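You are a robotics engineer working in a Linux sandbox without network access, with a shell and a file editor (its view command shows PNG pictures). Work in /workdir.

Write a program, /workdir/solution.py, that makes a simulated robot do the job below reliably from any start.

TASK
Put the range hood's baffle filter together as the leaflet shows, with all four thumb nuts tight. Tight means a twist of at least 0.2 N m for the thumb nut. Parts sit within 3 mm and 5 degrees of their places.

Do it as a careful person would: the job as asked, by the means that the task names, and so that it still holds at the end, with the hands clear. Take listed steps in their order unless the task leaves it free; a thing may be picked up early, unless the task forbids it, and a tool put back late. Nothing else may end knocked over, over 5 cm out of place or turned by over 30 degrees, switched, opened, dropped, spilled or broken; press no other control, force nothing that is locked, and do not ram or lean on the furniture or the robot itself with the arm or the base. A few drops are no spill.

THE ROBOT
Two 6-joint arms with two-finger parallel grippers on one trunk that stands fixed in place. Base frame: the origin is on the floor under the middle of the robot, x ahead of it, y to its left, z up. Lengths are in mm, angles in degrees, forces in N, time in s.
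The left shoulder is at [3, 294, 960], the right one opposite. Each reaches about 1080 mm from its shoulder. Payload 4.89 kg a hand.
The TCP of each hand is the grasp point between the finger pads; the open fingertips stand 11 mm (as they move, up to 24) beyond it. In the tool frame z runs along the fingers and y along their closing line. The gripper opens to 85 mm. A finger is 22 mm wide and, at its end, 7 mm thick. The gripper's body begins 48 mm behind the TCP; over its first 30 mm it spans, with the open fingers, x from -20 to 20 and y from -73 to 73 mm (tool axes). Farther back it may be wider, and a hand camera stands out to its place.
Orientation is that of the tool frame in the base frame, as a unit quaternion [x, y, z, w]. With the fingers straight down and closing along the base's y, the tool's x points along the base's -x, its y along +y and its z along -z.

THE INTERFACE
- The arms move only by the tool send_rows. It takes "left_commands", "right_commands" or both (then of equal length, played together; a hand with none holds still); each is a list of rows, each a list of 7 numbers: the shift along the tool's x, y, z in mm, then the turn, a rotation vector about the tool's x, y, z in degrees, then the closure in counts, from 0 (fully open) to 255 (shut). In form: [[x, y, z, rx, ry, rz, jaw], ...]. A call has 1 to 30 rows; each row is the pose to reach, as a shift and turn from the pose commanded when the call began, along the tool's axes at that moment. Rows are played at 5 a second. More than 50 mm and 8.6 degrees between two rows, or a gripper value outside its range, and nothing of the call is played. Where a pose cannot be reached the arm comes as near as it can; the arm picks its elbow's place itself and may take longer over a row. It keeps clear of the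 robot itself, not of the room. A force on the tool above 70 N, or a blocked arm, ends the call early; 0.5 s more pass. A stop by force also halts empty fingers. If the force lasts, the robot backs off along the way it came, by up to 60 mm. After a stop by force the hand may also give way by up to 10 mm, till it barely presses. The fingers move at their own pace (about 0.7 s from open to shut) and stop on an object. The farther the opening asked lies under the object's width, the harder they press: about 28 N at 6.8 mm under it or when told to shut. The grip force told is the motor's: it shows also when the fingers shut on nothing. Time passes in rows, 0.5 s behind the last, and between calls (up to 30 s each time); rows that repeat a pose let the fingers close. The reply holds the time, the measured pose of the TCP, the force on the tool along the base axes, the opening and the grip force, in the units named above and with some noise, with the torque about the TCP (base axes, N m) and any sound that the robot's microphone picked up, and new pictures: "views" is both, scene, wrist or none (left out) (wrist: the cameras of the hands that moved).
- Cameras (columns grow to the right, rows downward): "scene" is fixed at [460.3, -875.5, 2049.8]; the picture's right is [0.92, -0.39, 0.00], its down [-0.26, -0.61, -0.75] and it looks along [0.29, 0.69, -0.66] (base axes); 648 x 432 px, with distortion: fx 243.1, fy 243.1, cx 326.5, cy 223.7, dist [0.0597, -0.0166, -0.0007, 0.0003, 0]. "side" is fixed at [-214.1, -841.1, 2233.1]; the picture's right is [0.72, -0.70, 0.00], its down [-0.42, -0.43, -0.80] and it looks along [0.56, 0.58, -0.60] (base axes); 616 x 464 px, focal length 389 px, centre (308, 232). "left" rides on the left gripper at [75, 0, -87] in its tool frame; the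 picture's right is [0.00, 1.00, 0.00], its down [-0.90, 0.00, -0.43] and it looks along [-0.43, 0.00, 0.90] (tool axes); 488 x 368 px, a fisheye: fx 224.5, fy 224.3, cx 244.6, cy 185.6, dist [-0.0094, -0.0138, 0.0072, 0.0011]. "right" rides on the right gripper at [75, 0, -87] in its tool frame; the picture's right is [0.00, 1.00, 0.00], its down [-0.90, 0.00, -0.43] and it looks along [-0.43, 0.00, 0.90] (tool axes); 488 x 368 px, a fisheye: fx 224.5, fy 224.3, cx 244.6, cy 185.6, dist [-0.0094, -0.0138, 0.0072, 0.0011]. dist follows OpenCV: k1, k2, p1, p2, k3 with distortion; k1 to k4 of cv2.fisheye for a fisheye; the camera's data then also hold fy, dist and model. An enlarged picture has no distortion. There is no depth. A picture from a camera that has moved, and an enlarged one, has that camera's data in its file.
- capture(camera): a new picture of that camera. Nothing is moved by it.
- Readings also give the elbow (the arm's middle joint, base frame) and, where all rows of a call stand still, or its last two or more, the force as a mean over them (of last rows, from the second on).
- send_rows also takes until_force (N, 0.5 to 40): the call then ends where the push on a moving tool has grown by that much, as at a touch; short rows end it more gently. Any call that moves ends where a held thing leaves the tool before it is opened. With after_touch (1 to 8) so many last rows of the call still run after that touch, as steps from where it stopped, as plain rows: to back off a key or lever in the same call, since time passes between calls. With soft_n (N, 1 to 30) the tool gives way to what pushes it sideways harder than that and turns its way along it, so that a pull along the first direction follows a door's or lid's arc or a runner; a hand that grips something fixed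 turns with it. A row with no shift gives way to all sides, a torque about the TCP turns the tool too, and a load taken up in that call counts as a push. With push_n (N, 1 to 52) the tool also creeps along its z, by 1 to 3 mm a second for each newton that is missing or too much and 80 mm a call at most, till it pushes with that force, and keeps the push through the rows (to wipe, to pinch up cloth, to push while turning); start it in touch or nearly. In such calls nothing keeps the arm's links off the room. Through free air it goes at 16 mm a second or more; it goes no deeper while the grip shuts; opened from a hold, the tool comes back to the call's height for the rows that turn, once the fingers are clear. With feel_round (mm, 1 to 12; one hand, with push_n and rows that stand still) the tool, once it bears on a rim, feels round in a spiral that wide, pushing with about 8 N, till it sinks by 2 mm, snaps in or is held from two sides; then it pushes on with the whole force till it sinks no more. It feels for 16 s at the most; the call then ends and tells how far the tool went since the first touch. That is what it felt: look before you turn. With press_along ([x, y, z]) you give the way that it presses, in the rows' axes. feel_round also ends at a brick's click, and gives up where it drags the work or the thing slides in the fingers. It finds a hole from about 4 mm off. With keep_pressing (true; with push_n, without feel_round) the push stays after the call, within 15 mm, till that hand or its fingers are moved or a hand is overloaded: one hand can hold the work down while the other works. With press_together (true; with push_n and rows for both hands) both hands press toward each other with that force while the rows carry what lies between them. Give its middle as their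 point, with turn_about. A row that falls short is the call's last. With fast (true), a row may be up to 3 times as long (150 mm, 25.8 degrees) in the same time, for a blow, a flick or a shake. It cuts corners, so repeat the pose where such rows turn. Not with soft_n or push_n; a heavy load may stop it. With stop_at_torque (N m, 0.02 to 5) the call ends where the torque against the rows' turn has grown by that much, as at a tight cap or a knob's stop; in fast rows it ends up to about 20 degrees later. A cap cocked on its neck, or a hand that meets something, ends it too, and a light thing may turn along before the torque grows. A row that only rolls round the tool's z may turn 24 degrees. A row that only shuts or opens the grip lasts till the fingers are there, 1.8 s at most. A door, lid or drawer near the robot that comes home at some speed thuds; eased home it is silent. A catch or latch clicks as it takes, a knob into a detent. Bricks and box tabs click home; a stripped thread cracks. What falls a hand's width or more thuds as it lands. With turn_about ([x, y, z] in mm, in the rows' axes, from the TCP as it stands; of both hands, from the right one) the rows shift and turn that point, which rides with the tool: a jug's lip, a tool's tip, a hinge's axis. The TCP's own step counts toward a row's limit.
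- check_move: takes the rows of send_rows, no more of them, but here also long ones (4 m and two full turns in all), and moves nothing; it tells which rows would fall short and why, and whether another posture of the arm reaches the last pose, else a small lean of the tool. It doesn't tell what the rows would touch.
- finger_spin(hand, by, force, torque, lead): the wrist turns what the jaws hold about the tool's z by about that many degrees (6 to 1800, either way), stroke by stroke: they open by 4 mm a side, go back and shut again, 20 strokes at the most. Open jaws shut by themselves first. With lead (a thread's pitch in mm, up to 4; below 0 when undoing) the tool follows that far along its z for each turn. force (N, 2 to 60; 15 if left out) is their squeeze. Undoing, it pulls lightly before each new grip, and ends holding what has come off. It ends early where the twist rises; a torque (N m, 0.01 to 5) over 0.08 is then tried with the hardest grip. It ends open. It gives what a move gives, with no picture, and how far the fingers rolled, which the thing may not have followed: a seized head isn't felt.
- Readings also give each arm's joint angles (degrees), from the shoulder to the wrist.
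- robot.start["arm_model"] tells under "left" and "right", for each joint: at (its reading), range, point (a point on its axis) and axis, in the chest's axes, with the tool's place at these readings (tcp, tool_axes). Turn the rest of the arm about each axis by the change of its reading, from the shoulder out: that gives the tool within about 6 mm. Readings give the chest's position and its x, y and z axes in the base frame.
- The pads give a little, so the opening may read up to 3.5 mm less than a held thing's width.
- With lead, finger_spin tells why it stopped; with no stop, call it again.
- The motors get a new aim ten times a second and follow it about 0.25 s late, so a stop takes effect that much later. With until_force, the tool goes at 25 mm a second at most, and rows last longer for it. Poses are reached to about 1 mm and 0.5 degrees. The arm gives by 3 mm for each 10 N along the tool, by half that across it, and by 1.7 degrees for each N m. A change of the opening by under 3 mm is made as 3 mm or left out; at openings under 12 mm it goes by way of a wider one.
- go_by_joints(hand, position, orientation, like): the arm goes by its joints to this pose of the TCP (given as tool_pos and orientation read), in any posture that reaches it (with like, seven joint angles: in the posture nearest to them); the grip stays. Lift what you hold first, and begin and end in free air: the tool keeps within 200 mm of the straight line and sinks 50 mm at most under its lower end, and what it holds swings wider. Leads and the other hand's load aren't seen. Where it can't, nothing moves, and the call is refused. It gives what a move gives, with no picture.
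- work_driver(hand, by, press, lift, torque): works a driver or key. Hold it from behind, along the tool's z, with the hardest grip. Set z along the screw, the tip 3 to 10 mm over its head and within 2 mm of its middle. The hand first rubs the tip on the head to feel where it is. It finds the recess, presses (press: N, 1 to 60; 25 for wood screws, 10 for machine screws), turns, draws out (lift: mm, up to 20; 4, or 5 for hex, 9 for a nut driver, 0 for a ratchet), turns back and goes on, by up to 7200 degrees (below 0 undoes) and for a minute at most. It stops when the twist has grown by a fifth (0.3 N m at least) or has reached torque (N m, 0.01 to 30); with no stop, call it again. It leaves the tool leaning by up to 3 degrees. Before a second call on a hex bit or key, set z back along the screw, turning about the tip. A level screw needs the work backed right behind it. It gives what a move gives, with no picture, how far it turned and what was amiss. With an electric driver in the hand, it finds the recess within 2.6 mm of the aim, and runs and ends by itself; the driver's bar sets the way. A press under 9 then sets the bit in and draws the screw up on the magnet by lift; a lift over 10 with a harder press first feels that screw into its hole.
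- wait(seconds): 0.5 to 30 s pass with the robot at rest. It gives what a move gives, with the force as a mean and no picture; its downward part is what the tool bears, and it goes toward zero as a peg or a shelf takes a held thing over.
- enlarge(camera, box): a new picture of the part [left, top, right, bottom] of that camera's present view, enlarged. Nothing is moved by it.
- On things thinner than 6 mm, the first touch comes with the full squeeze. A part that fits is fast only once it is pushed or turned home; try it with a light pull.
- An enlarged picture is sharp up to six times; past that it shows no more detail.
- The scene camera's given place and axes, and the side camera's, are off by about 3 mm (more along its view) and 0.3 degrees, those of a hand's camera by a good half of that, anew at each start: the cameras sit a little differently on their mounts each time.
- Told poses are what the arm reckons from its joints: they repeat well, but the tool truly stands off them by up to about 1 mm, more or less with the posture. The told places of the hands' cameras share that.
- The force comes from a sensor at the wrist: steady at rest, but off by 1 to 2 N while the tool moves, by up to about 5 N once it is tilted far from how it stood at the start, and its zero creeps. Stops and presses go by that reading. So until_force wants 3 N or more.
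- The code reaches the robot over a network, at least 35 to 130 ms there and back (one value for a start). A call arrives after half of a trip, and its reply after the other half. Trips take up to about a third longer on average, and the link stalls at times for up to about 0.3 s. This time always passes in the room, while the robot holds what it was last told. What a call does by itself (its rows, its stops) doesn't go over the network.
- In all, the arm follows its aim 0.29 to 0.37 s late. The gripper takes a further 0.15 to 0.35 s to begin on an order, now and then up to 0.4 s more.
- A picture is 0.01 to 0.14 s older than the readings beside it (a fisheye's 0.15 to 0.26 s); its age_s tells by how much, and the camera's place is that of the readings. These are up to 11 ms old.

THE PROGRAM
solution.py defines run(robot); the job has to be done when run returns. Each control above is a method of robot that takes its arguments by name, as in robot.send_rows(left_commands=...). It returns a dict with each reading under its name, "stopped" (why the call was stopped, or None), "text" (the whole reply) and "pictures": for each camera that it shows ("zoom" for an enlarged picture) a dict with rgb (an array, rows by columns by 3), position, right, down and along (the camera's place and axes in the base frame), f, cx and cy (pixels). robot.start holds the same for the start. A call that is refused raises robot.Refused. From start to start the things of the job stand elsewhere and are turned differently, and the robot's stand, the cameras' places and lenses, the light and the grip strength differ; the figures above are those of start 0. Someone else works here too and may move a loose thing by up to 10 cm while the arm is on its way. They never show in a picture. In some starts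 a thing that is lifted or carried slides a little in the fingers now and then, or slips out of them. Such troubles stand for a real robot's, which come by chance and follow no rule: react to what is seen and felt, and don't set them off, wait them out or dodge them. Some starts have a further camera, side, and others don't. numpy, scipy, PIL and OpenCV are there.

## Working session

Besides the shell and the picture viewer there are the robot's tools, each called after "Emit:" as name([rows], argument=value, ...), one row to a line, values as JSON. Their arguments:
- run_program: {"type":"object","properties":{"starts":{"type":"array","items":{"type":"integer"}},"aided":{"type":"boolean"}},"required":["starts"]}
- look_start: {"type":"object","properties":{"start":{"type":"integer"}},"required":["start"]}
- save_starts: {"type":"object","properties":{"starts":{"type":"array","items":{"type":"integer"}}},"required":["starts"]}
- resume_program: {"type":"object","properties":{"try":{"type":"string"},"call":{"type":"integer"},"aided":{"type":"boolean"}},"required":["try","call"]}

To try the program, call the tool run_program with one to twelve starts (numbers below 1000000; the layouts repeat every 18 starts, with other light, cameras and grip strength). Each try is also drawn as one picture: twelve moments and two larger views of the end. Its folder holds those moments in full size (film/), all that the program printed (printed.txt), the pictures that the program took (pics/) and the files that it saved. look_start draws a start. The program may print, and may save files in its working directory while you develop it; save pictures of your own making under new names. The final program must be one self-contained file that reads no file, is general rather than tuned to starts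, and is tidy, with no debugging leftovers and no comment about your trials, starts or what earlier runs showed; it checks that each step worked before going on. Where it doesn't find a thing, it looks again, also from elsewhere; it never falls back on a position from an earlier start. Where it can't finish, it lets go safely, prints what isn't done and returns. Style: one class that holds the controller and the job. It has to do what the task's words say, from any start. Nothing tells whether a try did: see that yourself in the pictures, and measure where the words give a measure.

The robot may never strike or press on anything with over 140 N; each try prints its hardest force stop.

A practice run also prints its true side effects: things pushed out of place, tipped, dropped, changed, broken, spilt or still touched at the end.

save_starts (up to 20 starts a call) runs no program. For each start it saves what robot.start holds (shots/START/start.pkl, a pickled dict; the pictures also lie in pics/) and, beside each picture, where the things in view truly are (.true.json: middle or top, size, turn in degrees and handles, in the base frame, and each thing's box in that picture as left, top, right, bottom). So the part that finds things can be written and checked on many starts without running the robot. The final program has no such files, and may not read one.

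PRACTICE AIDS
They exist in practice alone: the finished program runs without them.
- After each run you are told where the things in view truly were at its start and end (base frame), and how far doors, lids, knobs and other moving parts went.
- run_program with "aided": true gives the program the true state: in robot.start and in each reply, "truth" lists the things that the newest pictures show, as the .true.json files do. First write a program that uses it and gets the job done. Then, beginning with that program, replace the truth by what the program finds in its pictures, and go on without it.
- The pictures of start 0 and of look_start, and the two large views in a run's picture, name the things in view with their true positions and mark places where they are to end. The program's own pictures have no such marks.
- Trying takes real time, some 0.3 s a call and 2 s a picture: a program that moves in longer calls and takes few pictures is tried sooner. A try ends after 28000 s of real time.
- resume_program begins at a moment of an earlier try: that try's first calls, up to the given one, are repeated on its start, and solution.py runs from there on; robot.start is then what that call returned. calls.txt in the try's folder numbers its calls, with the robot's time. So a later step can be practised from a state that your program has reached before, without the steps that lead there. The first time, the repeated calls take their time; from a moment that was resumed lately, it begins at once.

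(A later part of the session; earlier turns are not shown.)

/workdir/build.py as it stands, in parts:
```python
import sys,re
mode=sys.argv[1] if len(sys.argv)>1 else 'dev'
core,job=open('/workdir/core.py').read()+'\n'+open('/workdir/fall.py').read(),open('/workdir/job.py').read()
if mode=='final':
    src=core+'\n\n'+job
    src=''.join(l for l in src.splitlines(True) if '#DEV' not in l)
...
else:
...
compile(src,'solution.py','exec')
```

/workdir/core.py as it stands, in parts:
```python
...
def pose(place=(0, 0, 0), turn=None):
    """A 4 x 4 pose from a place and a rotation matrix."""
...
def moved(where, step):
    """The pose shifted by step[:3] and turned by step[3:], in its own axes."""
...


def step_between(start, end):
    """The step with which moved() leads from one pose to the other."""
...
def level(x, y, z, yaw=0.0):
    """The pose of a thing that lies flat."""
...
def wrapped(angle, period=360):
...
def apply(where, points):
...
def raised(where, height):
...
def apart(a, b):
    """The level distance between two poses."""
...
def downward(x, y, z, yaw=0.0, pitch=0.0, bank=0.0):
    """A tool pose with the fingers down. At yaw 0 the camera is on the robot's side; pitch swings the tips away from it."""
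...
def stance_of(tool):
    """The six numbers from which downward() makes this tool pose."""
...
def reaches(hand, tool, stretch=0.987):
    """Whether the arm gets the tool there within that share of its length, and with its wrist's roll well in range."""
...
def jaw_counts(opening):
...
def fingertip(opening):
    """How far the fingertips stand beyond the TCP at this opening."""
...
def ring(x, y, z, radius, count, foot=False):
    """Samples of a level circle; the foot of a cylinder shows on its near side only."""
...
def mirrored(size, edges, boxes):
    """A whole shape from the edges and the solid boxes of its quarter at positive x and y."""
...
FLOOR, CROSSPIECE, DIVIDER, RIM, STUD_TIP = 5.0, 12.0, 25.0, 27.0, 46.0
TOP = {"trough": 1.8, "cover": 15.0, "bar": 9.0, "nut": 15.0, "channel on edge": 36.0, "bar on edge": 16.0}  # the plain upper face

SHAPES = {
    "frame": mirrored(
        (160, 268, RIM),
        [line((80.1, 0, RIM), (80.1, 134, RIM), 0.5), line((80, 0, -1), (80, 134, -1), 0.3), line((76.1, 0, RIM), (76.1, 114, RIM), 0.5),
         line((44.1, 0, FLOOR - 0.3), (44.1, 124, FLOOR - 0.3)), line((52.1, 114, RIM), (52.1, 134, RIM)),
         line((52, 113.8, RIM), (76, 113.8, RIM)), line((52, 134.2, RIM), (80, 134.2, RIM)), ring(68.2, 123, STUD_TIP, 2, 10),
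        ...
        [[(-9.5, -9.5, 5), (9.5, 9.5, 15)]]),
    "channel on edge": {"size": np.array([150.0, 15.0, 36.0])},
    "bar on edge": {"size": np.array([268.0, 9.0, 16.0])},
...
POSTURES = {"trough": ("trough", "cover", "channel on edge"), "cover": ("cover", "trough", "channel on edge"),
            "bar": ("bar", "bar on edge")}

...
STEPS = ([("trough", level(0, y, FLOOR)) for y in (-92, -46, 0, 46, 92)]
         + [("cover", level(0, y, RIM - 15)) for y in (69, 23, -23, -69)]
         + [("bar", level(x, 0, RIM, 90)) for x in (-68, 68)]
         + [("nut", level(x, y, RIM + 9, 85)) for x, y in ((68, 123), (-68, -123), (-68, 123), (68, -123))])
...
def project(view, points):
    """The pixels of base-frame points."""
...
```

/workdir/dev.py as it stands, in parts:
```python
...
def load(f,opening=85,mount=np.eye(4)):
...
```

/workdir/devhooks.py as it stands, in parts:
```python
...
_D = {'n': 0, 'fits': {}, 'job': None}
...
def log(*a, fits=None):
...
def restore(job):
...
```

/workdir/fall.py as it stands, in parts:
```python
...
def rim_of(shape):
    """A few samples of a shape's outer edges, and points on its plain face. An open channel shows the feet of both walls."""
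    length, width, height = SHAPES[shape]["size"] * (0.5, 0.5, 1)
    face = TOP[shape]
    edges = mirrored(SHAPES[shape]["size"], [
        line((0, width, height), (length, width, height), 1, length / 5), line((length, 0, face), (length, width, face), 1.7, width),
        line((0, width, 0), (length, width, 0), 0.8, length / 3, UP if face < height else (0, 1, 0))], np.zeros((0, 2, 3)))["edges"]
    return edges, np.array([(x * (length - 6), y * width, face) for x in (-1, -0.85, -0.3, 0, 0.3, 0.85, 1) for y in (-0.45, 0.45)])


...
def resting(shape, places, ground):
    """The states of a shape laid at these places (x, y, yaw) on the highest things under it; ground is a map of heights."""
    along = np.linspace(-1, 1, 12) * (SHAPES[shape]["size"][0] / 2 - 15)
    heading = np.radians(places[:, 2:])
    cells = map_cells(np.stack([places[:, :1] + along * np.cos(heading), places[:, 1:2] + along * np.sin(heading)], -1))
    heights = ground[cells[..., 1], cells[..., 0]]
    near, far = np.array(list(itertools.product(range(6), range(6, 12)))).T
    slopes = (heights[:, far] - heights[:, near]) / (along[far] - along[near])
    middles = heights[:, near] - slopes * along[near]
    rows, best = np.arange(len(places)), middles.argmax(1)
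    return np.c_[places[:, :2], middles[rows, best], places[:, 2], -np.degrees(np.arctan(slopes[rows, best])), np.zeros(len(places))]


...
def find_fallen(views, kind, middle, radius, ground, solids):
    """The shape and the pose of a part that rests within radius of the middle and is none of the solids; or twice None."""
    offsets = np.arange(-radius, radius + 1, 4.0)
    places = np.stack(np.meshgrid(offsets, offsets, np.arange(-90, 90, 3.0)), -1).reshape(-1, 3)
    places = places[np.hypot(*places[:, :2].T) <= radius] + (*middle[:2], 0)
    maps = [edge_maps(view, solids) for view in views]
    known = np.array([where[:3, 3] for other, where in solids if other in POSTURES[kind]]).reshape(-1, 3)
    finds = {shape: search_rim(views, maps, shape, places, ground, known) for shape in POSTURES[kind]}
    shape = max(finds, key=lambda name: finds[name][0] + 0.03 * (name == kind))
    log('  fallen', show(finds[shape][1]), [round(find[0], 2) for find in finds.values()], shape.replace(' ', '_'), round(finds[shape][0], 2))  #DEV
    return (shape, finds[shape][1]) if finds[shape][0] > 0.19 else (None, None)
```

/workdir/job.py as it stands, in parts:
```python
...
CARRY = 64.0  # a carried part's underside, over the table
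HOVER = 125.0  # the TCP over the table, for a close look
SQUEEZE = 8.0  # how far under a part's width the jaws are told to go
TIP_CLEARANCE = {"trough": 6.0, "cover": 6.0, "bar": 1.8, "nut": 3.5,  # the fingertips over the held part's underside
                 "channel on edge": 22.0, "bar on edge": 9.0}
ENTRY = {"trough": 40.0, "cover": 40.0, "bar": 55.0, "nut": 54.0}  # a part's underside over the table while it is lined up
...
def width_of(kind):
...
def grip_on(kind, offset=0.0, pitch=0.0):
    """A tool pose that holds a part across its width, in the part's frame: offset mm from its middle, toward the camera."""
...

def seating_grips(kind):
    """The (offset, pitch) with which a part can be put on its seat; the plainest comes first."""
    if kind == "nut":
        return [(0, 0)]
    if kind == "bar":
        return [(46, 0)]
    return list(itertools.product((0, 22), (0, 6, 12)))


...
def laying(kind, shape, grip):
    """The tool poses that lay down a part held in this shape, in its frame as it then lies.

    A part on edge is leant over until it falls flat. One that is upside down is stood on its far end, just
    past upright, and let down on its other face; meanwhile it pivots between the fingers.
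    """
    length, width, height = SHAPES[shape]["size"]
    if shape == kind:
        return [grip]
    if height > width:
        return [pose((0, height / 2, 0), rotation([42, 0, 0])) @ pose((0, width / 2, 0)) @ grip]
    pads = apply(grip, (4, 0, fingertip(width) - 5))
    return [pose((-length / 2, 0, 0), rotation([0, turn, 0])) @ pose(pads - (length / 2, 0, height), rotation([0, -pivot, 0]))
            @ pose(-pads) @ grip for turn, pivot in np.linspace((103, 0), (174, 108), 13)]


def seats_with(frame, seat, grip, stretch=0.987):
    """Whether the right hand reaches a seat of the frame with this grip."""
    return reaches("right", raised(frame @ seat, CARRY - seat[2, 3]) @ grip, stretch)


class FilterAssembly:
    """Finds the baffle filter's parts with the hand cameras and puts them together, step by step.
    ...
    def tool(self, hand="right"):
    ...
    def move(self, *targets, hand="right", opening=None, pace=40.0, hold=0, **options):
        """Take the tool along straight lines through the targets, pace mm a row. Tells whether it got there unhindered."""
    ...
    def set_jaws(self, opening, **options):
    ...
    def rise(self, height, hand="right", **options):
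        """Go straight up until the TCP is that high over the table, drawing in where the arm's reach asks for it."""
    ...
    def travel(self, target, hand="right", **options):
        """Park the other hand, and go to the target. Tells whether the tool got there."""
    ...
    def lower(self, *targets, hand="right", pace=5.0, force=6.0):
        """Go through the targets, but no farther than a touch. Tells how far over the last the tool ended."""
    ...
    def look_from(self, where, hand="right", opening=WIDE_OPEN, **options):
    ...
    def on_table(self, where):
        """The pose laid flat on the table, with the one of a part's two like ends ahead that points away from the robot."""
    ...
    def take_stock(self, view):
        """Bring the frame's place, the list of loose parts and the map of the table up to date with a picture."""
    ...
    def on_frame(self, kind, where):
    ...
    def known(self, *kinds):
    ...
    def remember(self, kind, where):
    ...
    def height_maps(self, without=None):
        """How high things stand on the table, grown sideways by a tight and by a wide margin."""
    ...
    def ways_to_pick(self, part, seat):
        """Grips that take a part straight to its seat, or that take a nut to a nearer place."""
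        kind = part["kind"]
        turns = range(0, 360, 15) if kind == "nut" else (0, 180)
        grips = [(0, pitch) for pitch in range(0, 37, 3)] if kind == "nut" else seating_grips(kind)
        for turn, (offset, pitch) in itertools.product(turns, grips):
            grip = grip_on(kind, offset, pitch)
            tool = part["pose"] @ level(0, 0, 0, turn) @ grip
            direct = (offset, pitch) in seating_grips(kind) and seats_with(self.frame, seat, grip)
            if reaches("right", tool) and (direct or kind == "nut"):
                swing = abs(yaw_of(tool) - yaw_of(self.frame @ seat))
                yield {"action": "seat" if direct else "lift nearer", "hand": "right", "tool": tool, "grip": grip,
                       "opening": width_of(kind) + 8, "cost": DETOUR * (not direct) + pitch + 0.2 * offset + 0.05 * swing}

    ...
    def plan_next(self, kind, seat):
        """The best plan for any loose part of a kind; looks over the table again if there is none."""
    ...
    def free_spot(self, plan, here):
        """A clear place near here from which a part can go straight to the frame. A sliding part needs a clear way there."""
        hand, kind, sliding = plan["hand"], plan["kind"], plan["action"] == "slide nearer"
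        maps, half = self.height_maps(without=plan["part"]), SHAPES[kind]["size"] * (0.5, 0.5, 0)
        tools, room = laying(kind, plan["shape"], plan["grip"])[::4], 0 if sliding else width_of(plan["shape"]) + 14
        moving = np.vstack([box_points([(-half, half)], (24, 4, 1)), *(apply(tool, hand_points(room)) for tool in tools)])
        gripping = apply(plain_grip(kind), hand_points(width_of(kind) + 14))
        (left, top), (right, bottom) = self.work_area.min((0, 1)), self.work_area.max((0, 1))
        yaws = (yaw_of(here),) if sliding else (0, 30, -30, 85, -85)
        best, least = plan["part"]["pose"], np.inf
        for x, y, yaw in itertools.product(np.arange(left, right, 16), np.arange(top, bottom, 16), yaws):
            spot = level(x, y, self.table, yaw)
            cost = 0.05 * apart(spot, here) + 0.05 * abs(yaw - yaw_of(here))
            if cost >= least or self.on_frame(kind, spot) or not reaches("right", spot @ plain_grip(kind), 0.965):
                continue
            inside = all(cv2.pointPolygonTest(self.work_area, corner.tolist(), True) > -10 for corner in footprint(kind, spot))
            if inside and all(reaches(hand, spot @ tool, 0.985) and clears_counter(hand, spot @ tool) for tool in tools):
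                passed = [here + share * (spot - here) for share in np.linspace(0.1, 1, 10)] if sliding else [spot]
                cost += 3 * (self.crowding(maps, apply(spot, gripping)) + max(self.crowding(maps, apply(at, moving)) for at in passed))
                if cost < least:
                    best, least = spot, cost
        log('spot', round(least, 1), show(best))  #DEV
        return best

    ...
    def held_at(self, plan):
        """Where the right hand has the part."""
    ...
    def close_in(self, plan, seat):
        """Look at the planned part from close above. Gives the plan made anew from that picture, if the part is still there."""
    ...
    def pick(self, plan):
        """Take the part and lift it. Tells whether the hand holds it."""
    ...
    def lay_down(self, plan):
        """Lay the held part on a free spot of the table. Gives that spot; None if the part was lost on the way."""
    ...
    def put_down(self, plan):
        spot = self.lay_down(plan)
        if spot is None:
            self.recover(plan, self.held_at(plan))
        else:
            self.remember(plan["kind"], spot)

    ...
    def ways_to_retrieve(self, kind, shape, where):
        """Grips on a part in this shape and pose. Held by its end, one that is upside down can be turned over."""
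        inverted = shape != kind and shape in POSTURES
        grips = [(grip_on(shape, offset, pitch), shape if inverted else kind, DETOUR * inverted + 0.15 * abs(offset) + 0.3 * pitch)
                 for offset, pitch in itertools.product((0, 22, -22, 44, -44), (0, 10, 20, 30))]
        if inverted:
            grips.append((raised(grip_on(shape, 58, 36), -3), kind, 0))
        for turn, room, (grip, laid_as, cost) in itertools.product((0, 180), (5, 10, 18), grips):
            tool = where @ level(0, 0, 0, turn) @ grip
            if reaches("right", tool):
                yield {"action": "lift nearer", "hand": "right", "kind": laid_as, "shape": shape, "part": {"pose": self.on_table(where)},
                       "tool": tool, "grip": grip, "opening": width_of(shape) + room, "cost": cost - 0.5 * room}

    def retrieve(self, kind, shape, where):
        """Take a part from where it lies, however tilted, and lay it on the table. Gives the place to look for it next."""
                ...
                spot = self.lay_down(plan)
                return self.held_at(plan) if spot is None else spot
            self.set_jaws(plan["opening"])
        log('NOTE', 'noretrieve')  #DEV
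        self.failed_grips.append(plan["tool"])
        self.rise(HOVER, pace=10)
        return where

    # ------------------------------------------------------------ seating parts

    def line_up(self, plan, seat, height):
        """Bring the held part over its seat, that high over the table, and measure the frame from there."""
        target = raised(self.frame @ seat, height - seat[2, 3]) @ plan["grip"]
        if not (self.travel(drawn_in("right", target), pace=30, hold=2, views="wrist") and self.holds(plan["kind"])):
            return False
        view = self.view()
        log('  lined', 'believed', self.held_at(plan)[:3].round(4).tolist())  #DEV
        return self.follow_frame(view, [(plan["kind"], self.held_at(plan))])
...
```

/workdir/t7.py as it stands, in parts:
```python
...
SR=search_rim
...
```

```bash
cd /workdir && f=runs/029_start107/log.txt; n=$(grep -n "^TROUBLE" $f | head -1 | cut -d: -f1); sed -n "$((n-32)),$((n))p" $f | cut -c1-230; echo; f=runs/029_start102/log.txt; n=$(grep -n "^insert bar" $f | sed -n 2p | cut -d: -f1); sed -n "$((n-14)),$((n+2))p" $f | cut -c1-230
```

```text
 view 19
 under 0.74 0.74 [-0.16 -0.02 0.25 -0. -0.1 -0.03]
 move right [713.9 64. 768.3 -0.9 0. 0. ] miss [-0.4 -0.15 0.44 0. 0.23 -0.14] F [-0.6, 0.1, 0.1] T [-0.04, -0.08, 0.01] w 44.4 0.1 None 136.6 
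 move right [714. 63.9 768.2 -0.9 -0.1 -0. ] miss [ 0.33 0.48 -0.09 0.11 -0.3 -0.1 ] F [0.4, 0.1, 1.4] T [-0.05, -0.02, 0.01] w 36.0 33.6 None 139.2 
 view 20
 under 0.71 0.67 [-0. 0.42 0.34 0.01 -0.14 -0.05]
 move right [713.9 64.1 832.3 -0.9 0. -0. ] miss [ 0.02 -0.26 0.1 0.08 0.02 -0.07] F [0.1, 0.3, -0.9] T [-0.06, 0.03, -0.02] w 36.0 34.1 None 141.3 
 view 21
 slid 0.66 0.72 [-0.06 -0.1 -0.16] believed [[0.9998, 0.0172, 0.004, 713.9927], [-0.0172, 0.9999, -0.0, 63.7845], [-0.004, -0.0, 1.0, 803.3412]]
 move right [ 825.5 -238.1 832.3 2. 0.2 -0.1] miss [ 1.05 0.37 0.6 0.12 -0.22 0.19] F [-0.5, 0.1, -0.8] T [-0.03, -0.06, 0.0] w 36.0 33.9 None 145.3 
 view 22
 lined believed [[0.9996, -0.0288, -0.004, 824.7237], [0.0288, 0.9996, 0.002, -237.8652], [0.0039, -0.0021, 1.0, 802.8429]]
 frame free 0.71 [-0.13 0.15 0.1 -0.02 0.11 -0.01]
 frame 0.71 [-0.1 0.15 0.11 -0.01 0.02 -0. ]
 move right [ 825.3 -238. 808.3 2. 0.2 -0.1] miss [ 1.05 -0.18 0.1 0.12 -0.22 0.19] F [-0.2, 0.3, 0.0] T [-0.06, -0.02, -0.01] w 36.0 34.5 None 147.2 
 view 23
 lined believed [[0.9996, -0.0288, -0.004, 824.6237], [0.0288, 0.9996, 0.002, -238.2652], [0.0039, -0.0021, 1.0, 779.3429]]
 frame free 0.7 [-0.09 -0.02 0.36 0.04 0.08 -0.01]
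 frame 0.69 [-0.06 0.01 0.38 0.01 0.01 -0. ]
 move right [ 824.5 -238. 813.4 2. 8.2 -0.1] miss [-0.41 -0.52 0.29 -0.1 0.08 0.18] F [-0.3, -0.2, -1.0] T [0.02, -0.05, 0.03] w 36.0 34.2 None 148.4 
 move right [ 824.5 -238. 800.4 2. 8.2 -0.1] miss [-0.21 -0.11 0.36 -0.1 0.08 0.18] F [-0.7, 0.0, -0.4] T [-0.01, -0.07, 0.0] w 36.0 34.0 None 150.5 
tilted -0.33
 move right [ 819.7 -238.2 800.4 2. 8.2 -0.1] miss [-0.29 0.14 -0.84 -0.1 -0.26 0.07] F [4.1, 0.6, -0.6] T [0.01, -0.12, 0.0] w 36.0 34.3 None 152.1 
 move right [ 825. -238. 775.9 2. 0.2 -0.1] miss [ 0.98 -0.29 -3.23 0.01 -0.11 0.07] F [-1.1, -0.1, 0.5] T [0.01, -0.12, 0.02] w 36.0 34.6 stopped in row 18 (right hand): TOUCH 156.6 
insert trough gap 2.57 short 5.8
 move right [ 824. -238.3 857.3 1.9 0.3 -0.1] miss [-0. 0.2 0.5 -0. 0.11 -0. ] F [0.0, -0.1, -1.3] T [0.01, 0.02, -0.02] w 36.0 34.1 None 158.9 
spot 12.6 [727.89 -7.87 739.44 0. 0. -0. ]
 move right [727.7 -7.9 832.3 0.2 0.2 -0.1] miss [ 0.38 0.26 -0.6 -0.23 0. -0.05] F [0.0, 0.1, -0.4] T [-0.04, 0.0, 0.01] w 36.0 34.5 None 162.5 
 move right [727.7 -7.9 756.3 0.2 0.2 -0.1] miss [ -0.29 0.12 -17.6 -0.23 0. -0.05] F [-0.4, -0.1, 1.0] T [-0.01, -0.08, 0.01] w 36.0 34.5 stopped in row 23 (right hand): TOUCH 167.7 
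 move right [727.9 -7.7 773.9 0.2 0.2 0.1] miss [ 0. -0. 0. 0. -0.11 -0. ] F [-0.3, -0.2, 0.4] T [0.01, -0.03, 0.01] w 46.1 0.0 None 169.4 
 move right [727.8 -7.8 803.9 0.2 0.3 0.1] miss [ 0.46 -0.24 0.4 -0. 0.03 0. ] F [0.2, 0.7, -0.6] T [-0.11, 0.04, 0.0] w 46.1 0.0 None 170.9 
 move right [727.6 -7.8 864.4 0.2 0.3 0.1] miss [-0.18 -0.07 -0.36 0. -0.09 -0. ] F [-0.1, -0.7, -0.6] T [0.08, 0.0, -0.02] w 46.1 0.1 None 172.1 
TROUBLE

 view 85
 slid 0.76 0.82 [ 0.04 -0.15 -2.01] believed [[0.0321, -0.9995, 0.0014, 609.2466], [0.9995, 0.0321, 0.0014, -60.4004], [-0.0014, 0.0014, 1.0, 803.5756]]
 move right [ 886.9 -234. 831.5 89.5 0. -0.2] miss [ 0.76 0.6 1.01 -0.08 -0.24 0.16] F [-0.4, -0.3, -0.7] T [-0.02, -0.02, 0.01] w 16.0 29.7 None 665.3 
 view 86
 lined believed [[0.0123, -0.9999, 0.0014, 886.8795], [0.9999, 0.0123, -0.0042, -188.494], [0.0042, 0.0014, 1.0, 802.8251]]
 frame free 0.68 [-0.45 -0.07 -0.08 -0. 0. -0.08]
 frame 0.68 [-0.61 -0.07 -0.08 -0. 0. 0. ]
 move right [ 886.3 -234.1 822.5 89.5 0. -0.2] miss [ 0.49 -0.11 0.41 -0.16 -0.16 0.16] F [-0.1, 0.2, -0.6] T [-0.07, -0.02, 0.01] w 16.0 30.0 None 667.4 
 view 87
 lined believed [[0.0123, -0.9999, 0.0028, 886.94], [0.9999, 0.0123, -0.0028, -188.333], [0.0028, 0.0028, 1.0, 794.3592]]
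 frame free 0.62 [ 1.22 -0.01 0.24 -0.03 -0.02 -0.31]
 frame 0.58 [-0.76 0.03 -0.3 0.01 -0. 0. ]
 move right [ 885.5 -234.1 822.5 89.5 0. -0.2] miss [ 0.03 0.04 0.71 -0.16 -0.16 0.16] F [0.2, 0.0, -0.5] T [-0.05, 0.03, 0.02] w 16.0 30.0 None 668.6 
 move right [ 885.5 -234.1 790.5 89.5 0. -0.2] miss [ 0.63 -0.49 -8.19 -0.16 -0.16 -0. ] F [0.9, 0.0, 0.9] T [-0.03, 0.03, 0.01] w 16.0 30.7 stopped in row 20 (right hand): TOUCH 673.3 
insert bar gap 0 short 4.19 [ 0.63 -0.48 -4.19 -0.16 -0.16 -0. ]
 move right [ 886. -234.7 798.7 89.5 0.2 0. ] miss [ 0. 0.1 -0.1 0.16 0.32 -0. ] F [0.3, 0.0, 0.2] T [-0.01, 0.05, 0.01] w 20.3 0.1 None 675.3 
 move right [ 886. -234.7 830.7 89.5 0.1 -0. ] miss [-0.1 0.27 0.23 0.11 0.23 -0. ] F [-0.1, 0.0, -0.4] T [0.0, -0.01, 0.0] w 20.3 0.1 None 676.9 
```

```bash
cd /workdir && cat dev.py mv.py | head -70; for s in 100 104 107; do grep "CHECKPOINT 11" runs/029_start$s/log.txt | cut -c1-250; done; head -3 runs/029_start100/calls.txt; python3 -c "
import json,glob
f=glob.glob('shots/0/pics/*right.true.json')+glob.glob('shots/0/*.true.json')+glob.glob('shots/0/pics/*.true.json')
d=json.load(open(f[-1]))
print([t for t in (d if isinstance(d,list) else d.get('things',d)) if 'nut' in str(t)][:1])"
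```

```text
import pickle,json,glob,numpy as np,cv2
from core import *
from mont import mont
c,s=np.cos(np.radians(25.46)),np.sin(np.radians(25.46))
CAM=pose((75,0,-87),np.array([[0,1,0],[-c,0,-s],[-s,0,c]]).T)
def load(f,opening=85,mount=np.eye(4)):
    if f.endswith('.pkl'): p=pickle.load(open(f,'rb'))
    else:
        p=json.load(open(f[:-4]+'.json')); p['rgb']=cv2.imread(f)[...,::-1].copy()
    if 'camera' in p and 'told' in p:
        p['raw']=p['rgb']; p['rgb']=cv2.GaussianBlur(np.asarray(p["rgb"], np.float32), (0, 0), 0.7); return p
    v=make_view(p,np.eye(4),opening,mount); v['tool']=v['told']@np.linalg.inv(CAM); v['truth']=p.get('truth'); v['raw']=p['rgb']; return v
def draw(v,fits,scale=2,label=None):
    im=cv2.resize(v['raw'][...,::-1],None,fx=scale,fy=scale,interpolation=cv2.INTER_CUBIC)
    for r in fits:
        if r is None or 'points' not in r: continue
        for q,sc in zip((project(v,apply(r['pose'],r['points']))+.5)*scale-.5,r['score']):
            cv2.circle(im,(int(q[0]*8),int(q[1]*8)),6,(0,255,0) if sc>.2 else (0,0,255),-1,cv2.LINE_AA,3)
    if label: cv2.putText(im,str(label),(5,18),0,.6,(0,255,255),2)
    return im
KIND={'filter frame':'frame','grease trough':'trough','baffle cover':'cover','clamp bar':'bar','thumb nut':'nut'}
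def truth(s):
    T={}
    for f in glob.glob(f'/workdir/shots/{s%18}/pics/*.true.json'):
        for t in json.load(open(f))['things']:
            k=KIND[t['name']]; T[(k,tuple(t['centre']))]=(k,level(*t['centre'][:2],740,t['yaw']+(0 if k=='bar' else 90)))
    return list(T.values())
def show(w): return np.round(np.r_[w[:3,3],step_between(level(0,0,0,yaw_of(w)),w)[3:5],yaw_of(w)],2)
np.set_printoptions(suppress=True,linewidth=200)
"""mv.py cols scale run:view ... raw montage across runs"""
import sys
from dev import *
from sv import fits
ims=[]
for a in sys.argv[3:]:
    r,n=a.split(':'); raw=not n.endswith('f'); n=int(n.rstrip('f'))
    run=glob.glob(f'/workdir/runs/{r}')[0]
    v=load(f'{run}/views/{n:03d}.pkl')
    ims.append(draw(v,[] if raw else [x for m,t,fs in fits(run) if m==n for x in fs],float(sys.argv[2]),a))
mont(ims,'/workdir/v/a.png',int(sys.argv[1]))
CHECKPOINT 11 clock 675.6 [('nut', 784, -715, 0.48), ('nut', 878, -713, 0.36), ('nut', 1065, -415, 0.89), ('nut', 839, -605, 0.98), ('nut', 831, -549, 0.95), ('nut', 992, -502, 0.94)]
CHECKPOINT 11 clock 684.4 [('nut', 746, -591, 0.99), ('nut', 850, -581, 0.95), ('nut', 905, -565, 0.9), ('nut', 826, -496, 0.87)]
CHECKPOINT 11 clock 751.5 [('nut', 875, -715, 0.37), ('nut', 785, -722, 0.55), ('nut', 773, -507, 0.98), ('nut', 790, -586, 0.95), ('nut', 705, -587, 0.96), ('nut', 881, -484, 0.98)]
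1 3.1 s send_rows
2 6.4 s send_rows
3 12.3 s send_rows
[{'name': 'thumb nut', 'centre': [710.0, -486.0, 748.0], 'size': [27.0, 27.0, 15.0], 'yaw': 149.0, 'tilt': 0, 'foot_top_z': [740.0, 755.0], 'box': [47, 194, 55, 205]}]
```

```bash
cd /workdir && cat > x8.py <<'EOF'
class NutDrop(FilterAssembly):
    def nuts(self): return [t for t in self.reply.get('truth') or [] if 'nut' in t['name']]
    def drop(self, plan, seat):
        target=raised(self.frame@seat,CARRY-seat[2,3])@plan['grip']
        a,b=stance_of(self.aim['right']),stance_of(target)
        count=int(np.ceil(max(np.linalg.norm((b-a)[:3])/30,np.linalg.norm((b-a)[3:])/6)))
        k=int(self.rng.integers(0,count+2))
        rows=[[*map(float,step_between(self.aim['right'],downward(*(a+(b-a)*min(1,(i+1)/count))))),jaw_counts(19 if i<k else 35)] for i in range(k+3)]
        self.reply=self.robot.send_rows(right_commands=rows[:30]); self.aim['right']=self.tool()
        self.set_jaws(19); self.carried=None
        return self.held_at(plan)
    def assemble(self):
        restore(self)
        self.rng=np.random.default_rng(int(abs(self.frame[0,3]*1000))%100000)
        others=[]
        for trial in range(22):
            seat=STEPS[11+trial%4][1]
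            if not self.known('nut'): break
            plan=self.close_in(self.plan_next('nut',seat),seat)
            if plan is None or not self.pick(plan): continue
            if plan['action']!='seat':
                self.put_down(plan); continue
            rest=[p['pose'][:2,3] for p in self.known('nut')]+others
            where=self.drop(plan,seat); origin=plan['part']['pose']
            where=pose(where[:3, 3] + (origin - where)[:3, 3] * 40 / max(apart(origin, where), 40))
            self.rise(HOVER); T={}; first=_D['n']+1
            for turn in (95,0,-95):
                self.look_from(level(*where[:2,3],self.table,turn)@downward(-20,0,170))
                T.update({tuple(t['centre']):t for t in self.nuts()})
            T=[t for t in T.values() if all(np.linalg.norm(np.array(t['centre'][:2])-r)>6 for r in rest)]
            t=T[-1] if T else None
            log('NUT',t and (t['centre'],t['yaw'],t['tilt'],'in frame',apply(np.linalg.inv(self.frame),t['centre']).round(0),'off',(np.array(t['centre'])-where[:3,3])[:2].round(0)),'view',first)
            pickle.dump({'views':[first,first+1,first+2],'kind':'nut','where':where,'radius':110,'truth':t,'heights':self.height_maps()[1].astype(np.uint8),'table':self.table,'frame':self.frame,'seated':list(self.seated),'loose':[(p['kind'],p['pose']) for p in self.loose]},open(f'case{first:03d}.pkl','wb'))
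            if t is None: continue
            at=level(*t['centre'][:2],t['centre'][2]-8.5)
            self.look_from(downward(at[0,3]-10,at[1,3],at[2,3]+70))
            if t['tilt']<5 and not self.on_frame('nut',at): self.remember('nut',at); continue
            if t['tilt']<40:
                spot=self.retrieve('nut','nut',at)
                self.take_stock(self.look_from(downward(*spot[:2,3],self.table+160)))
            else: others.append(np.array(t['centre'][:2]))
def run(robot): NutDrop(robot).run()
EOF
sed -i 's/^        inverted = shape != kind and shape in POSTURES$/        inverted = shape != kind and shape in POSTURES/' job.py
cat >> x8.py <<'EOF'
_wtr=FilterAssembly.ways_to_retrieve
def ways(self,kind,shape,where):
    for turn in range(0,360,30):
        grip=grip_on('nut'); tool=where@level(0,0,0,turn)@grip
        if reaches('right',tool): yield {"action": "lift nearer", "hand": "right", "kind": 'nut', "shape": 'nut', "part": {"pose": self.on_table(where)}, "tool": tool, "grip": grip, "opening": 37, "cost": 0.01*abs(wrapped(turn))}
NutDrop.ways_to_retrieve=ways
EOF
python3 build.py dev /workdir/runs/029_start104/state11.pkl x8.py; grep -n " 68[45]\.[0-9] s" runs/029_start104/calls.txt;  grep -n " 751\.[0-9] s" runs/029_start107/calls.txt; grep -n " 675\.[0-9] s" runs/029_start100/calls.txt
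```

```text
270:270 684.4 s send_rows
290:290 751.5 s send_rows
270:270 675.6 s send_rows
```

Emit:
resume_program(try="029_start104", call=270, aided=true)

```text
start 104: the program ran to its end; ended at 1061 s after 128 calls; force stops 0; side effects: bf nut1 on the floor; picture: runs/030_start104/film.png
truly, at the start (base frame, mm): filter frame middle [840.0, -190.0, 763.0], turned -80.0 degrees; grease trough middle [685.0, -1.0, 747.0], turned -95.0 degrees; grease trough middle [678.0, 66.0, 747.0], turned -92.0 degrees; grease trough middle [685.0, 191.0, 747.0], turned -86.0 degrees; grease trough middle [934.0, 148.0, 747.0], turned -70.0 degrees; grease trough middle [878.0, -1.0, 747.0], turned -93.0 degrees; baffle cover middle [689.0, -379.0, 747.0], turned -92.0 degrees; baffle cover middle [709.0, -486.0, 747.0], turned 137.0 degrees; baffle cover middle [897.0, -376.0, 747.0], turned -91.0 degrees; baffle cover middle [961.0, -456.0, 747.0], turned -67.0 degrees; clamp bar middle [649.0, -187.0, 744.0], turned -95.0 degrees; clamp bar middle [701.0, -176.0, 744.0], turned -88.0 degrees; thumb nut middle [848.0, -580.0, 748.0], turned 87.0 degrees; thumb nut middle [827.0, -497.0, 748.0], turned -53.0 degrees; thumb nut middle [746.0, -591.0, 748.0], turned 10.0 degrees; thumb nut middle [902.0, -564.0, 748.0], turned -143.0 degrees
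truly, at the end (base frame, mm): filter frame middle [837.0, -191.0, 763.0], turned -80.0 degrees; grease trough middle [852.0, -281.0, 752.0], turned -80.0 degrees; grease trough middle [845.0, -235.0, 752.0], turned -80.0 degrees; grease trough middle [829.0, -146.0, 752.0], turned -80.0 degrees; grease trough middle [821.0, -99.0, 752.0], turned -80.0 degrees; grease trough middle [836.0, -191.0, 752.0], turned -80.0 degrees; baffle cover middle [833.0, -168.0, 759.0], turned -80.0 degrees; baffle cover middle [848.0, -259.0, 759.0], turned 100.0 degrees; baffle cover middle [825.0, -123.0, 759.0], turned -80.0 degrees; baffle cover middle [841.0, -213.0, 759.0], turned -80.0 degrees; clamp bar middle [904.0, -179.0, 771.0], turned -80.0 degrees; clamp bar middle [770.0, -201.0, 771.0], turned -80.0 degrees; thumb nut middle [944.0, -334.0, 747.0], turned -78.0 degrees; thumb nut middle [-202.0, 726.0, 14.0], turned -62.0 degrees; thumb nut middle [837.0, -512.0, 747.0], turned 158.0 degrees; thumb nut middle [1160.0, -367.0, 753.0], turned -160.0 degrees
Not done: 4 x nut still to be fitted.
```

```bash
cd /workdir && grep -h "^NUT\|NOTE\|^retrieve" runs/030_start104/log.txt | cut -c1-220; ls runs/030_start104/views | wc -l
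```

```text
NUT ([868.0, -183.0, 774.0], -43.0, 17, 'in frame', array([31., 3., 36.]), 'off', array([ -2., -26.])) view 5
retrieve nut nut [ 868. -183. 792.6 -0. 0. 0. ] [-0. 0. 27.1 -0. 0. 0. ] 37 0.6
NUT ([-202.0, 726.0, 14.0], -62.0, 90, 'in frame', array([-872., 1078., -724.]), 'off', array([-971., 1016.])) view 14
NUT ([1160.0, -367.0, 753.0], -160.0, 90, 'in frame', array([ 289., -227., 15.]), 'off', array([290., 93.])) view 22
NUT ([837.0, -512.0, 747.0], 158.0, 180, 'in frame', array([ -54., -316., 9.]), 'off', array([ 23., -32.])) view 30
NUT ([859.0, -428.0, 748.0], 94.0, 0, 'in frame', array([ -18., -237., 10.]), 'off', array([ -0., -11.])) view 38
NUT ([792.0, -323.0, 789.0], 102.0, 0, 'in frame', array([ -67., -122., 51.]), 'off', array([-21., 35.])) view 46
retrieve nut nut [ 792. -323. 807.6 -0. 0. 0. ] [-0. 0. 27.1 -0. 0. 0. ] 37 0.0
NUT ([682.0, -207.0, 748.0], 133.0, 0, 'in frame', array([-156., 10., 10.]), 'off', array([-67., -18.])) view 55
NUT ([944.0, -334.0, 747.0], -78.0, 180, 'in frame', array([ 81., -158., 9.]), 'off', array([ 57., -46.])) view 63
66
```

```bash
cd /workdir && python3 - <<'EOF'
import glob,re,collections
C=collections.Counter(); runs=collections.Counter()
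for run in sorted(glob.glob('runs/0*')):
    n=int(run[5:8])
    if n in (26,27,28,30): continue
    try: L=open(run+'/log.txt').read().split('\n')
    except FileNotFoundError: continue
    kind=None; hasnut=False
    for l in L:
        w=l.split()
        if not w: continue
        if w[0]=='pick': kind=w[1]; C[kind,'pick']+=1; hasnut|=kind=='nut'
        if 'held thing left' in l and w[0]=='move': C[kind,'slip']+=1; print(run[5:],kind,re.search(r'row \d+',l).group(0),end='; ')
    runs[hasnut]+=1
print(); print(sorted(C.items(),key=str),runs)
EOF
python3 mv.py 3 1 030_start104:8 030_start104:33 030_start104:66 030_start104:41 030_start104:25 030_start104:49
```

```text
019_start1 left row 6; 019_start10 right row 5; 019_start12 right row 5; 019_start2 right row 5; 019_start3 right row 6; 019_start3 right row 5; 019_start3 right row 5; 024_start13 trough row 7; 024_start13 trough row 5; 025_start20 trough row 7; 025_start20 trough row 7; 025_start22 trough row 10; 025_start23 cover row 6; 025_start23 bar row 5; 025_start24 trough row 5; 025_start26 trough row 8; 025_start26 trough row 5; 025_start26 trough row 7; 025_start28 cover row 7; 025_start30 trough row 7; 025_start31 trough row 6; 029_start103 nut row 9; 029_start110 cover row 7; 029_start110 cover row 6; 
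[(('bar', 'pick'), 52), (('bar', 'slip'), 1), (('cover', 'pick'), 116), (('cover', 'slip'), 4), (('left', 'pick'), 40), (('left', 'slip'), 1), (('nut', 'pick'), 106), (('nut', 'slip'), 1), (('right', 'pick'), 257), (('right', 'slip'), 6), (('trough', 'pick'), 166), (('trough', 'slip'), 11)] Counter({False: 33, True: 22})
```

View /workdir/v/a.png

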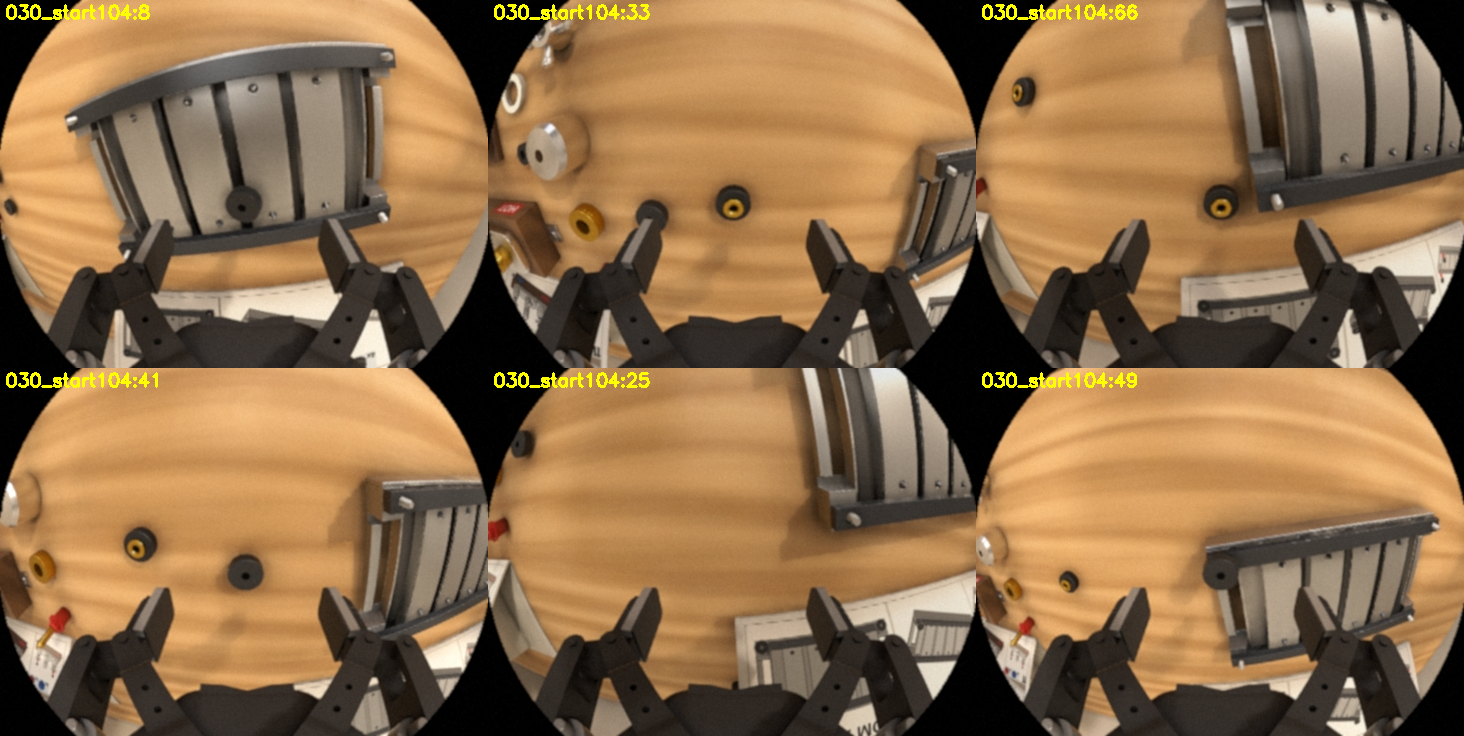

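```bash
cd /workdir && cat > t11.py <<'EOF'
from dev import *
ims=[]
for n,c,z in ((33,(837,-512),739.5),(66,(944,-334),739.5),(41,(859,-428),739.5)):
    v=load(f'runs/030_start104/views/{n:03d}.pkl')
    p=project(v,np.array([[*c,z+10]]))[0].astype(int)
    S=10
    im=cv2.resize(v['raw'][p[1]-25:p[1]+25,p[0]-25:p[0]+25,::-1],None,fx=S,fy=S,interpolation=cv2.INTER_CUBIC)
    for r,h in ((13.4,10.2),(13.4,0),(7,15),(3.3,15)):
        for q in (project(v,ring(*c,z+h,r,24)[:,:3])-p+25+.5)*S: cv2.circle(im,tuple(q.astype(int)),2,(0,255,0),-1)
    ims.append(im)
cv2.imwrite('v/a.png',np.hstack(ims))
EOF
python3 t11.py; grep -h "seen nut" runs/030_start104/log.txt | grep -E "\[ (83[5-9]|94[2-6])" | head
```

```text
 seen nut 0.43 0.56 0.63 [ 836.8 -513.08 736.12 0. -0. 0.08]
 seen nut 0.59 0.71 0.73 [ 836.65 -512.64 735.37 -0. 0.01 0.11]
 seen nut 0.38 0.5 0.51 [ 835.98 -512.6 735.7 0. 0. 0.09]
 seen nut 0.46 0.48 0.46 [ 835.66 -512.24 735.44 -0. -0. 0.05]
```

View /workdir/v/a.png

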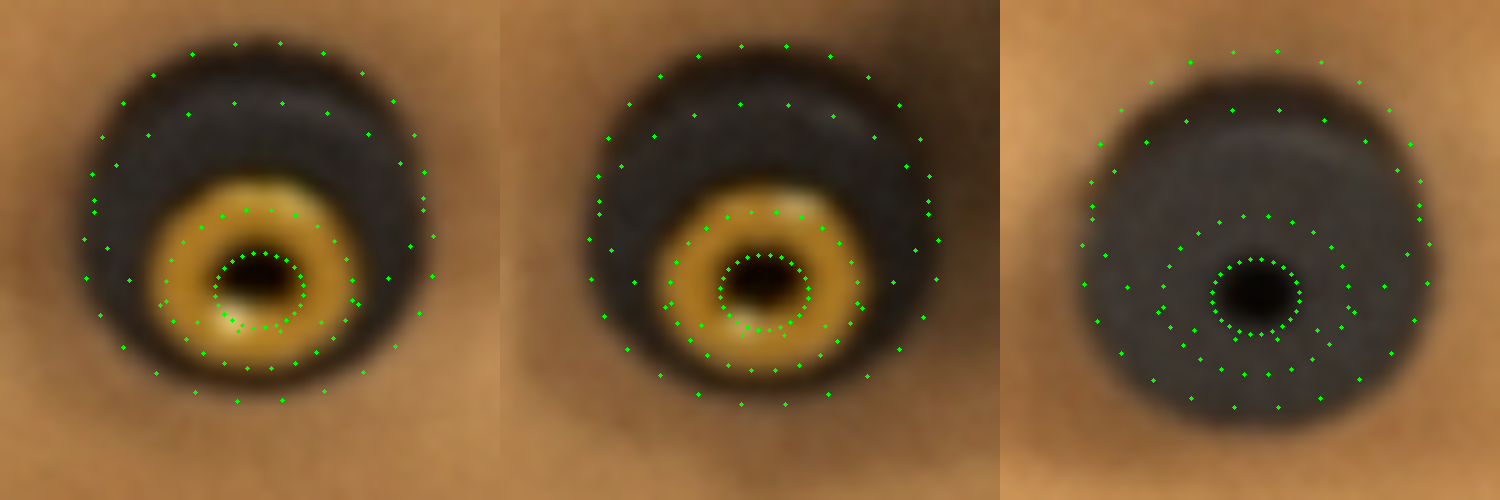

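```bash
cd /workdir && python3 - <<'EOF'
def sub(f,pairs):
    s=open(f).read()
    for a,b in pairs:
        assert s.count(a)==1,(f,a,s.count(a))
        s=s.replace(a,b)
    open(f,'w').write(s)
sub('core.py',[
('''TOP = {"trough": 1.8, "cover": 15.0, "bar": 9.0, "nut": 15.0, "channel on edge": 36.0, "bar on edge": 16.0}  # the plain upper face
''','''TOP = {"trough": 1.8, "cover": 15.0, "bar": 9.0, "nut": 15.0,  # the height of the plain upper face
       "channel on edge": 36.0, "bar on edge": 16.0, "upturned nut": 10.2}
'''),
('''    "channel on edge": {"size"''','''    "upturned nut": mirrored(
        (27, 27, 15),
        [ring(0, 0, 10.2, 13.4, 48)[:12], ring(0, 0, 0, 13.4, 48, foot=True)[:12], ring(0, 0, 14, 8, 32)[:8]],
        [[(-9.5, -9.5, 0), (9.5, 9.5, 10)]]),
    "channel on edge": {"size"'''),
('''"bar": ("bar", "bar on edge")}''','''"bar": ("bar", "bar on edge"), "nut": ("nut", "upturned nut")}'''),
])
sub('fall.py',[
('''    face = TOP[shape]
''','''    face = TOP[shape]
    if shape in POSTURES["nut"]:
        return SHAPES[shape]["edges"][::2], ring(0, 0, face, 10.5, 8)[:, :3]
'''),
("along = np.linspace(-1, 1, 12) * (SHAPES[shape][\"size\"][0] / 2 - 15)","along = np.linspace(-1, 1, 12) * max(SHAPES[shape][\"size\"][0] / 2 - 15, 5)"),
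("""    offsets = np.arange(-radius, radius + 1, 4.0)
    places = np.stack(np.meshgrid(offsets, offsets, np.arange(-90, 90, 3.0)), -1).reshape(-1, 3)
""","""    offsets, yaws = np.arange(-radius, radius + 1, 4.0), np.arange(-90, 90, 90 if kind == "nut" else 3)
    places = np.stack(np.meshgrid(offsets, offsets, yaws), -1).reshape(-1, 3)
"""),
])
sub('job.py',[
('''                 "channel on edge": 22.0, "bar on edge": 9.0}''','''                 "channel on edge": 22.0, "bar on edge": 9.0, "upturned nut": 2.0}'''),
('''def seating_grips(kind):''','''def like_turns(kind):
    """The turns about its upright after which a part looks the same."""
    return range(0, 360, 15 if kind == "nut" else 180)


def seating_grips(kind):'''),
('''    if shape == kind:
        return [grip]
''','''    if shape in (kind, "upturned nut"):
        return [grip]
'''),
('''def seats_with(''','''def quarter_turns():
    """Two pairs of tool poses, before and after a quarter turn each: they take an upturned nut onto its rim, and then upright."""
    def holding(height, pitch, along, depth):
        return moved(downward(0, 0, height, 0, pitch), (along, 0, depth - fingertip(width_of("nut")), 0, 0, 0))

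    return [(holding(5.1, -48, 6, 1.5), holding(13.4, 42, 6, 1.5)), (holding(13.4, -48, -2, 3.5), holding(9.9, 42, -2, 3.5))]


def seats_with('''),
('''        turns = range(0, 360, 15) if kind == "nut" else (0, 180)
''',''),
("itertools.product(turns, grips):","itertools.product(like_turns(kind), grips):"),
('''        moving = np.vstack([box_points''','''        if plan["shape"] == "upturned nut":
            tools += quarter_turns()[0]
        moving = np.vstack([box_points'''),
('''        if kind == "nut":
            self.take_stock(self.look_from(downward(*where[:2, 3], self.table + 160)))
            return
''',''),
('''                 for offset, pitch in itertools.product((0, 22, -22, 44, -44), (0, 10, 20, 30))]''',
 '''                 for offset, pitch in itertools.product((0,) if kind == "nut" else (0, 22, -22, 44, -44), (0, 10, 20, 30))]'''),
("itertools.product((0, 180), (5, 10, 18), grips)","itertools.product(like_turns(kind), (5, 10, 18), grips)"),
('''                spot = self.lay_down(plan)
                return self.held_at(plan) if spot is None else spot
''','''                spot = self.lay_down(plan)
                if spot is not None and shape == "upturned nut":
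                    self.turn_nut_over(spot)
                return self.held_at(plan) if spot is None else spot
'''),
('''    # ------------------------------------------------------------ seating parts
''','''    def turn_nut_over(self, spot):
        for grips in quarter_turns():
            before, after = (spot @ grip for grip in grips)
            self.travel(raised(before, 25), opening=width_of("nut") + 10)
            self.lower(before, pace=3)
            self.set_jaws(width_of("nut") - SQUEEZE)
            self.move(raised(before, 25), raised(after, 25), pace=10)
            self.lower(raised(after, -4), pace=1.5, force=4)
            self.set_jaws(width_of("nut") + 10)
            self.move(raised(after, 25), pace=10)
        self.rise(HOVER)

    # ------------------------------------------------------------ seating parts
'''),
])
EOF
cat > t12.py <<'EOF'
import sys,os,time
sys.argv,args=sys.argv[:1],sys.argv[1:]
import t7
from t7 import *
def onen(f):
    c=pickle.load(open(f,'rb')); t=c['truth']
    views=[load(f'{os.path.dirname(f)}/views/{n:03d}.pkl') for n in c['views']]
    solids=[('frame',c['frame']),*((k,c['frame']@s) for k,s in c['seated']),*c['loose']]
    finds=[]
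    def spy(*a):
        r=t7.SR(*a); finds.append((*r,a[2])); return r
    t7.search_rim=spy; t0=time.time()
    shape,at=find_fallen(views,'nut',c['where'][:3,3],c['radius'],c['heights']+c['table'],solids)
    cen=t['centre'] if t else [0,0,0]
    return '%s tilt %s z %d off %.0f -> %s | '%(f[5:-4],t and t['tilt'],cen[2],np.linalg.norm(np.array(cen[:2])-c['where'][:2,3]),shape)+' '.join('%.2f e%.1f t%.0f (%.0f,%.0f,%.0f);'%(s,np.linalg.norm(apply(p,(0,0,8))-cen),np.degrees(np.arccos(p[2,2])),*p[:3,3]) for s,p,_ in finds)+' %.0fs'%(time.time()-t0)
if __name__=='__main__':
    import multiprocessing as mp
    with mp.Pool(2) as pool:
        for r in pool.imap(onen,sorted(f for a in args for f in glob.glob(f'runs/{a}*/case*.pkl'))): print(r)
EOF
python3 t12.py 030
```

```text
030_start104/case005 tilt 17 z 774 off 26 -> nut | 0.24 e3.5 t11 (870,-183,763); 0.19 e2.4 t8 (867,-185,764); 7s
030_start104/case014 tilt 90 z 14 off 1406 -> None | 0.12 e1577.8 t11 (816,-223,752); 0.10 e1677.5 t15 (857,-346,742); 7s
030_start104/case022 tilt 90 z 753 off 304 -> None | 0.09 e296.6 t7 (863,-361,740); 0.09 e296.7 t4 (864,-354,739); 7s
030_start104/case030 tilt 180 z 747 off 39 -> upturned nut | 0.17 e1.7 t0 (836,-512,738); 0.23 e0.9 t3 (837,-512,738); 7s
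030_start104/case038 tilt 0 z 748 off 11 -> nut | 0.28 e2.2 t1 (859,-428,738); 0.22 e1.7 t19 (857,-428,742); 8s
030_start104/case046 tilt 0 z 789 off 40 -> nut | 0.20 e1.7 t7 (791,-322,780); 0.14 e2.2 t23 (794,-324,784); 7s
030_start104/case055 tilt 0 z 748 off 70 -> nut | 0.27 e1.9 t3 (681,-206,738); 0.21 e1.7 t17 (681,-205,742); 7s
030_start104/case063 tilt 180 z 747 off 73 -> None | 0.11 e1.9 t0 (943,-334,737); 0.18 e0.4 t4 (944,-335,739); 7s
```

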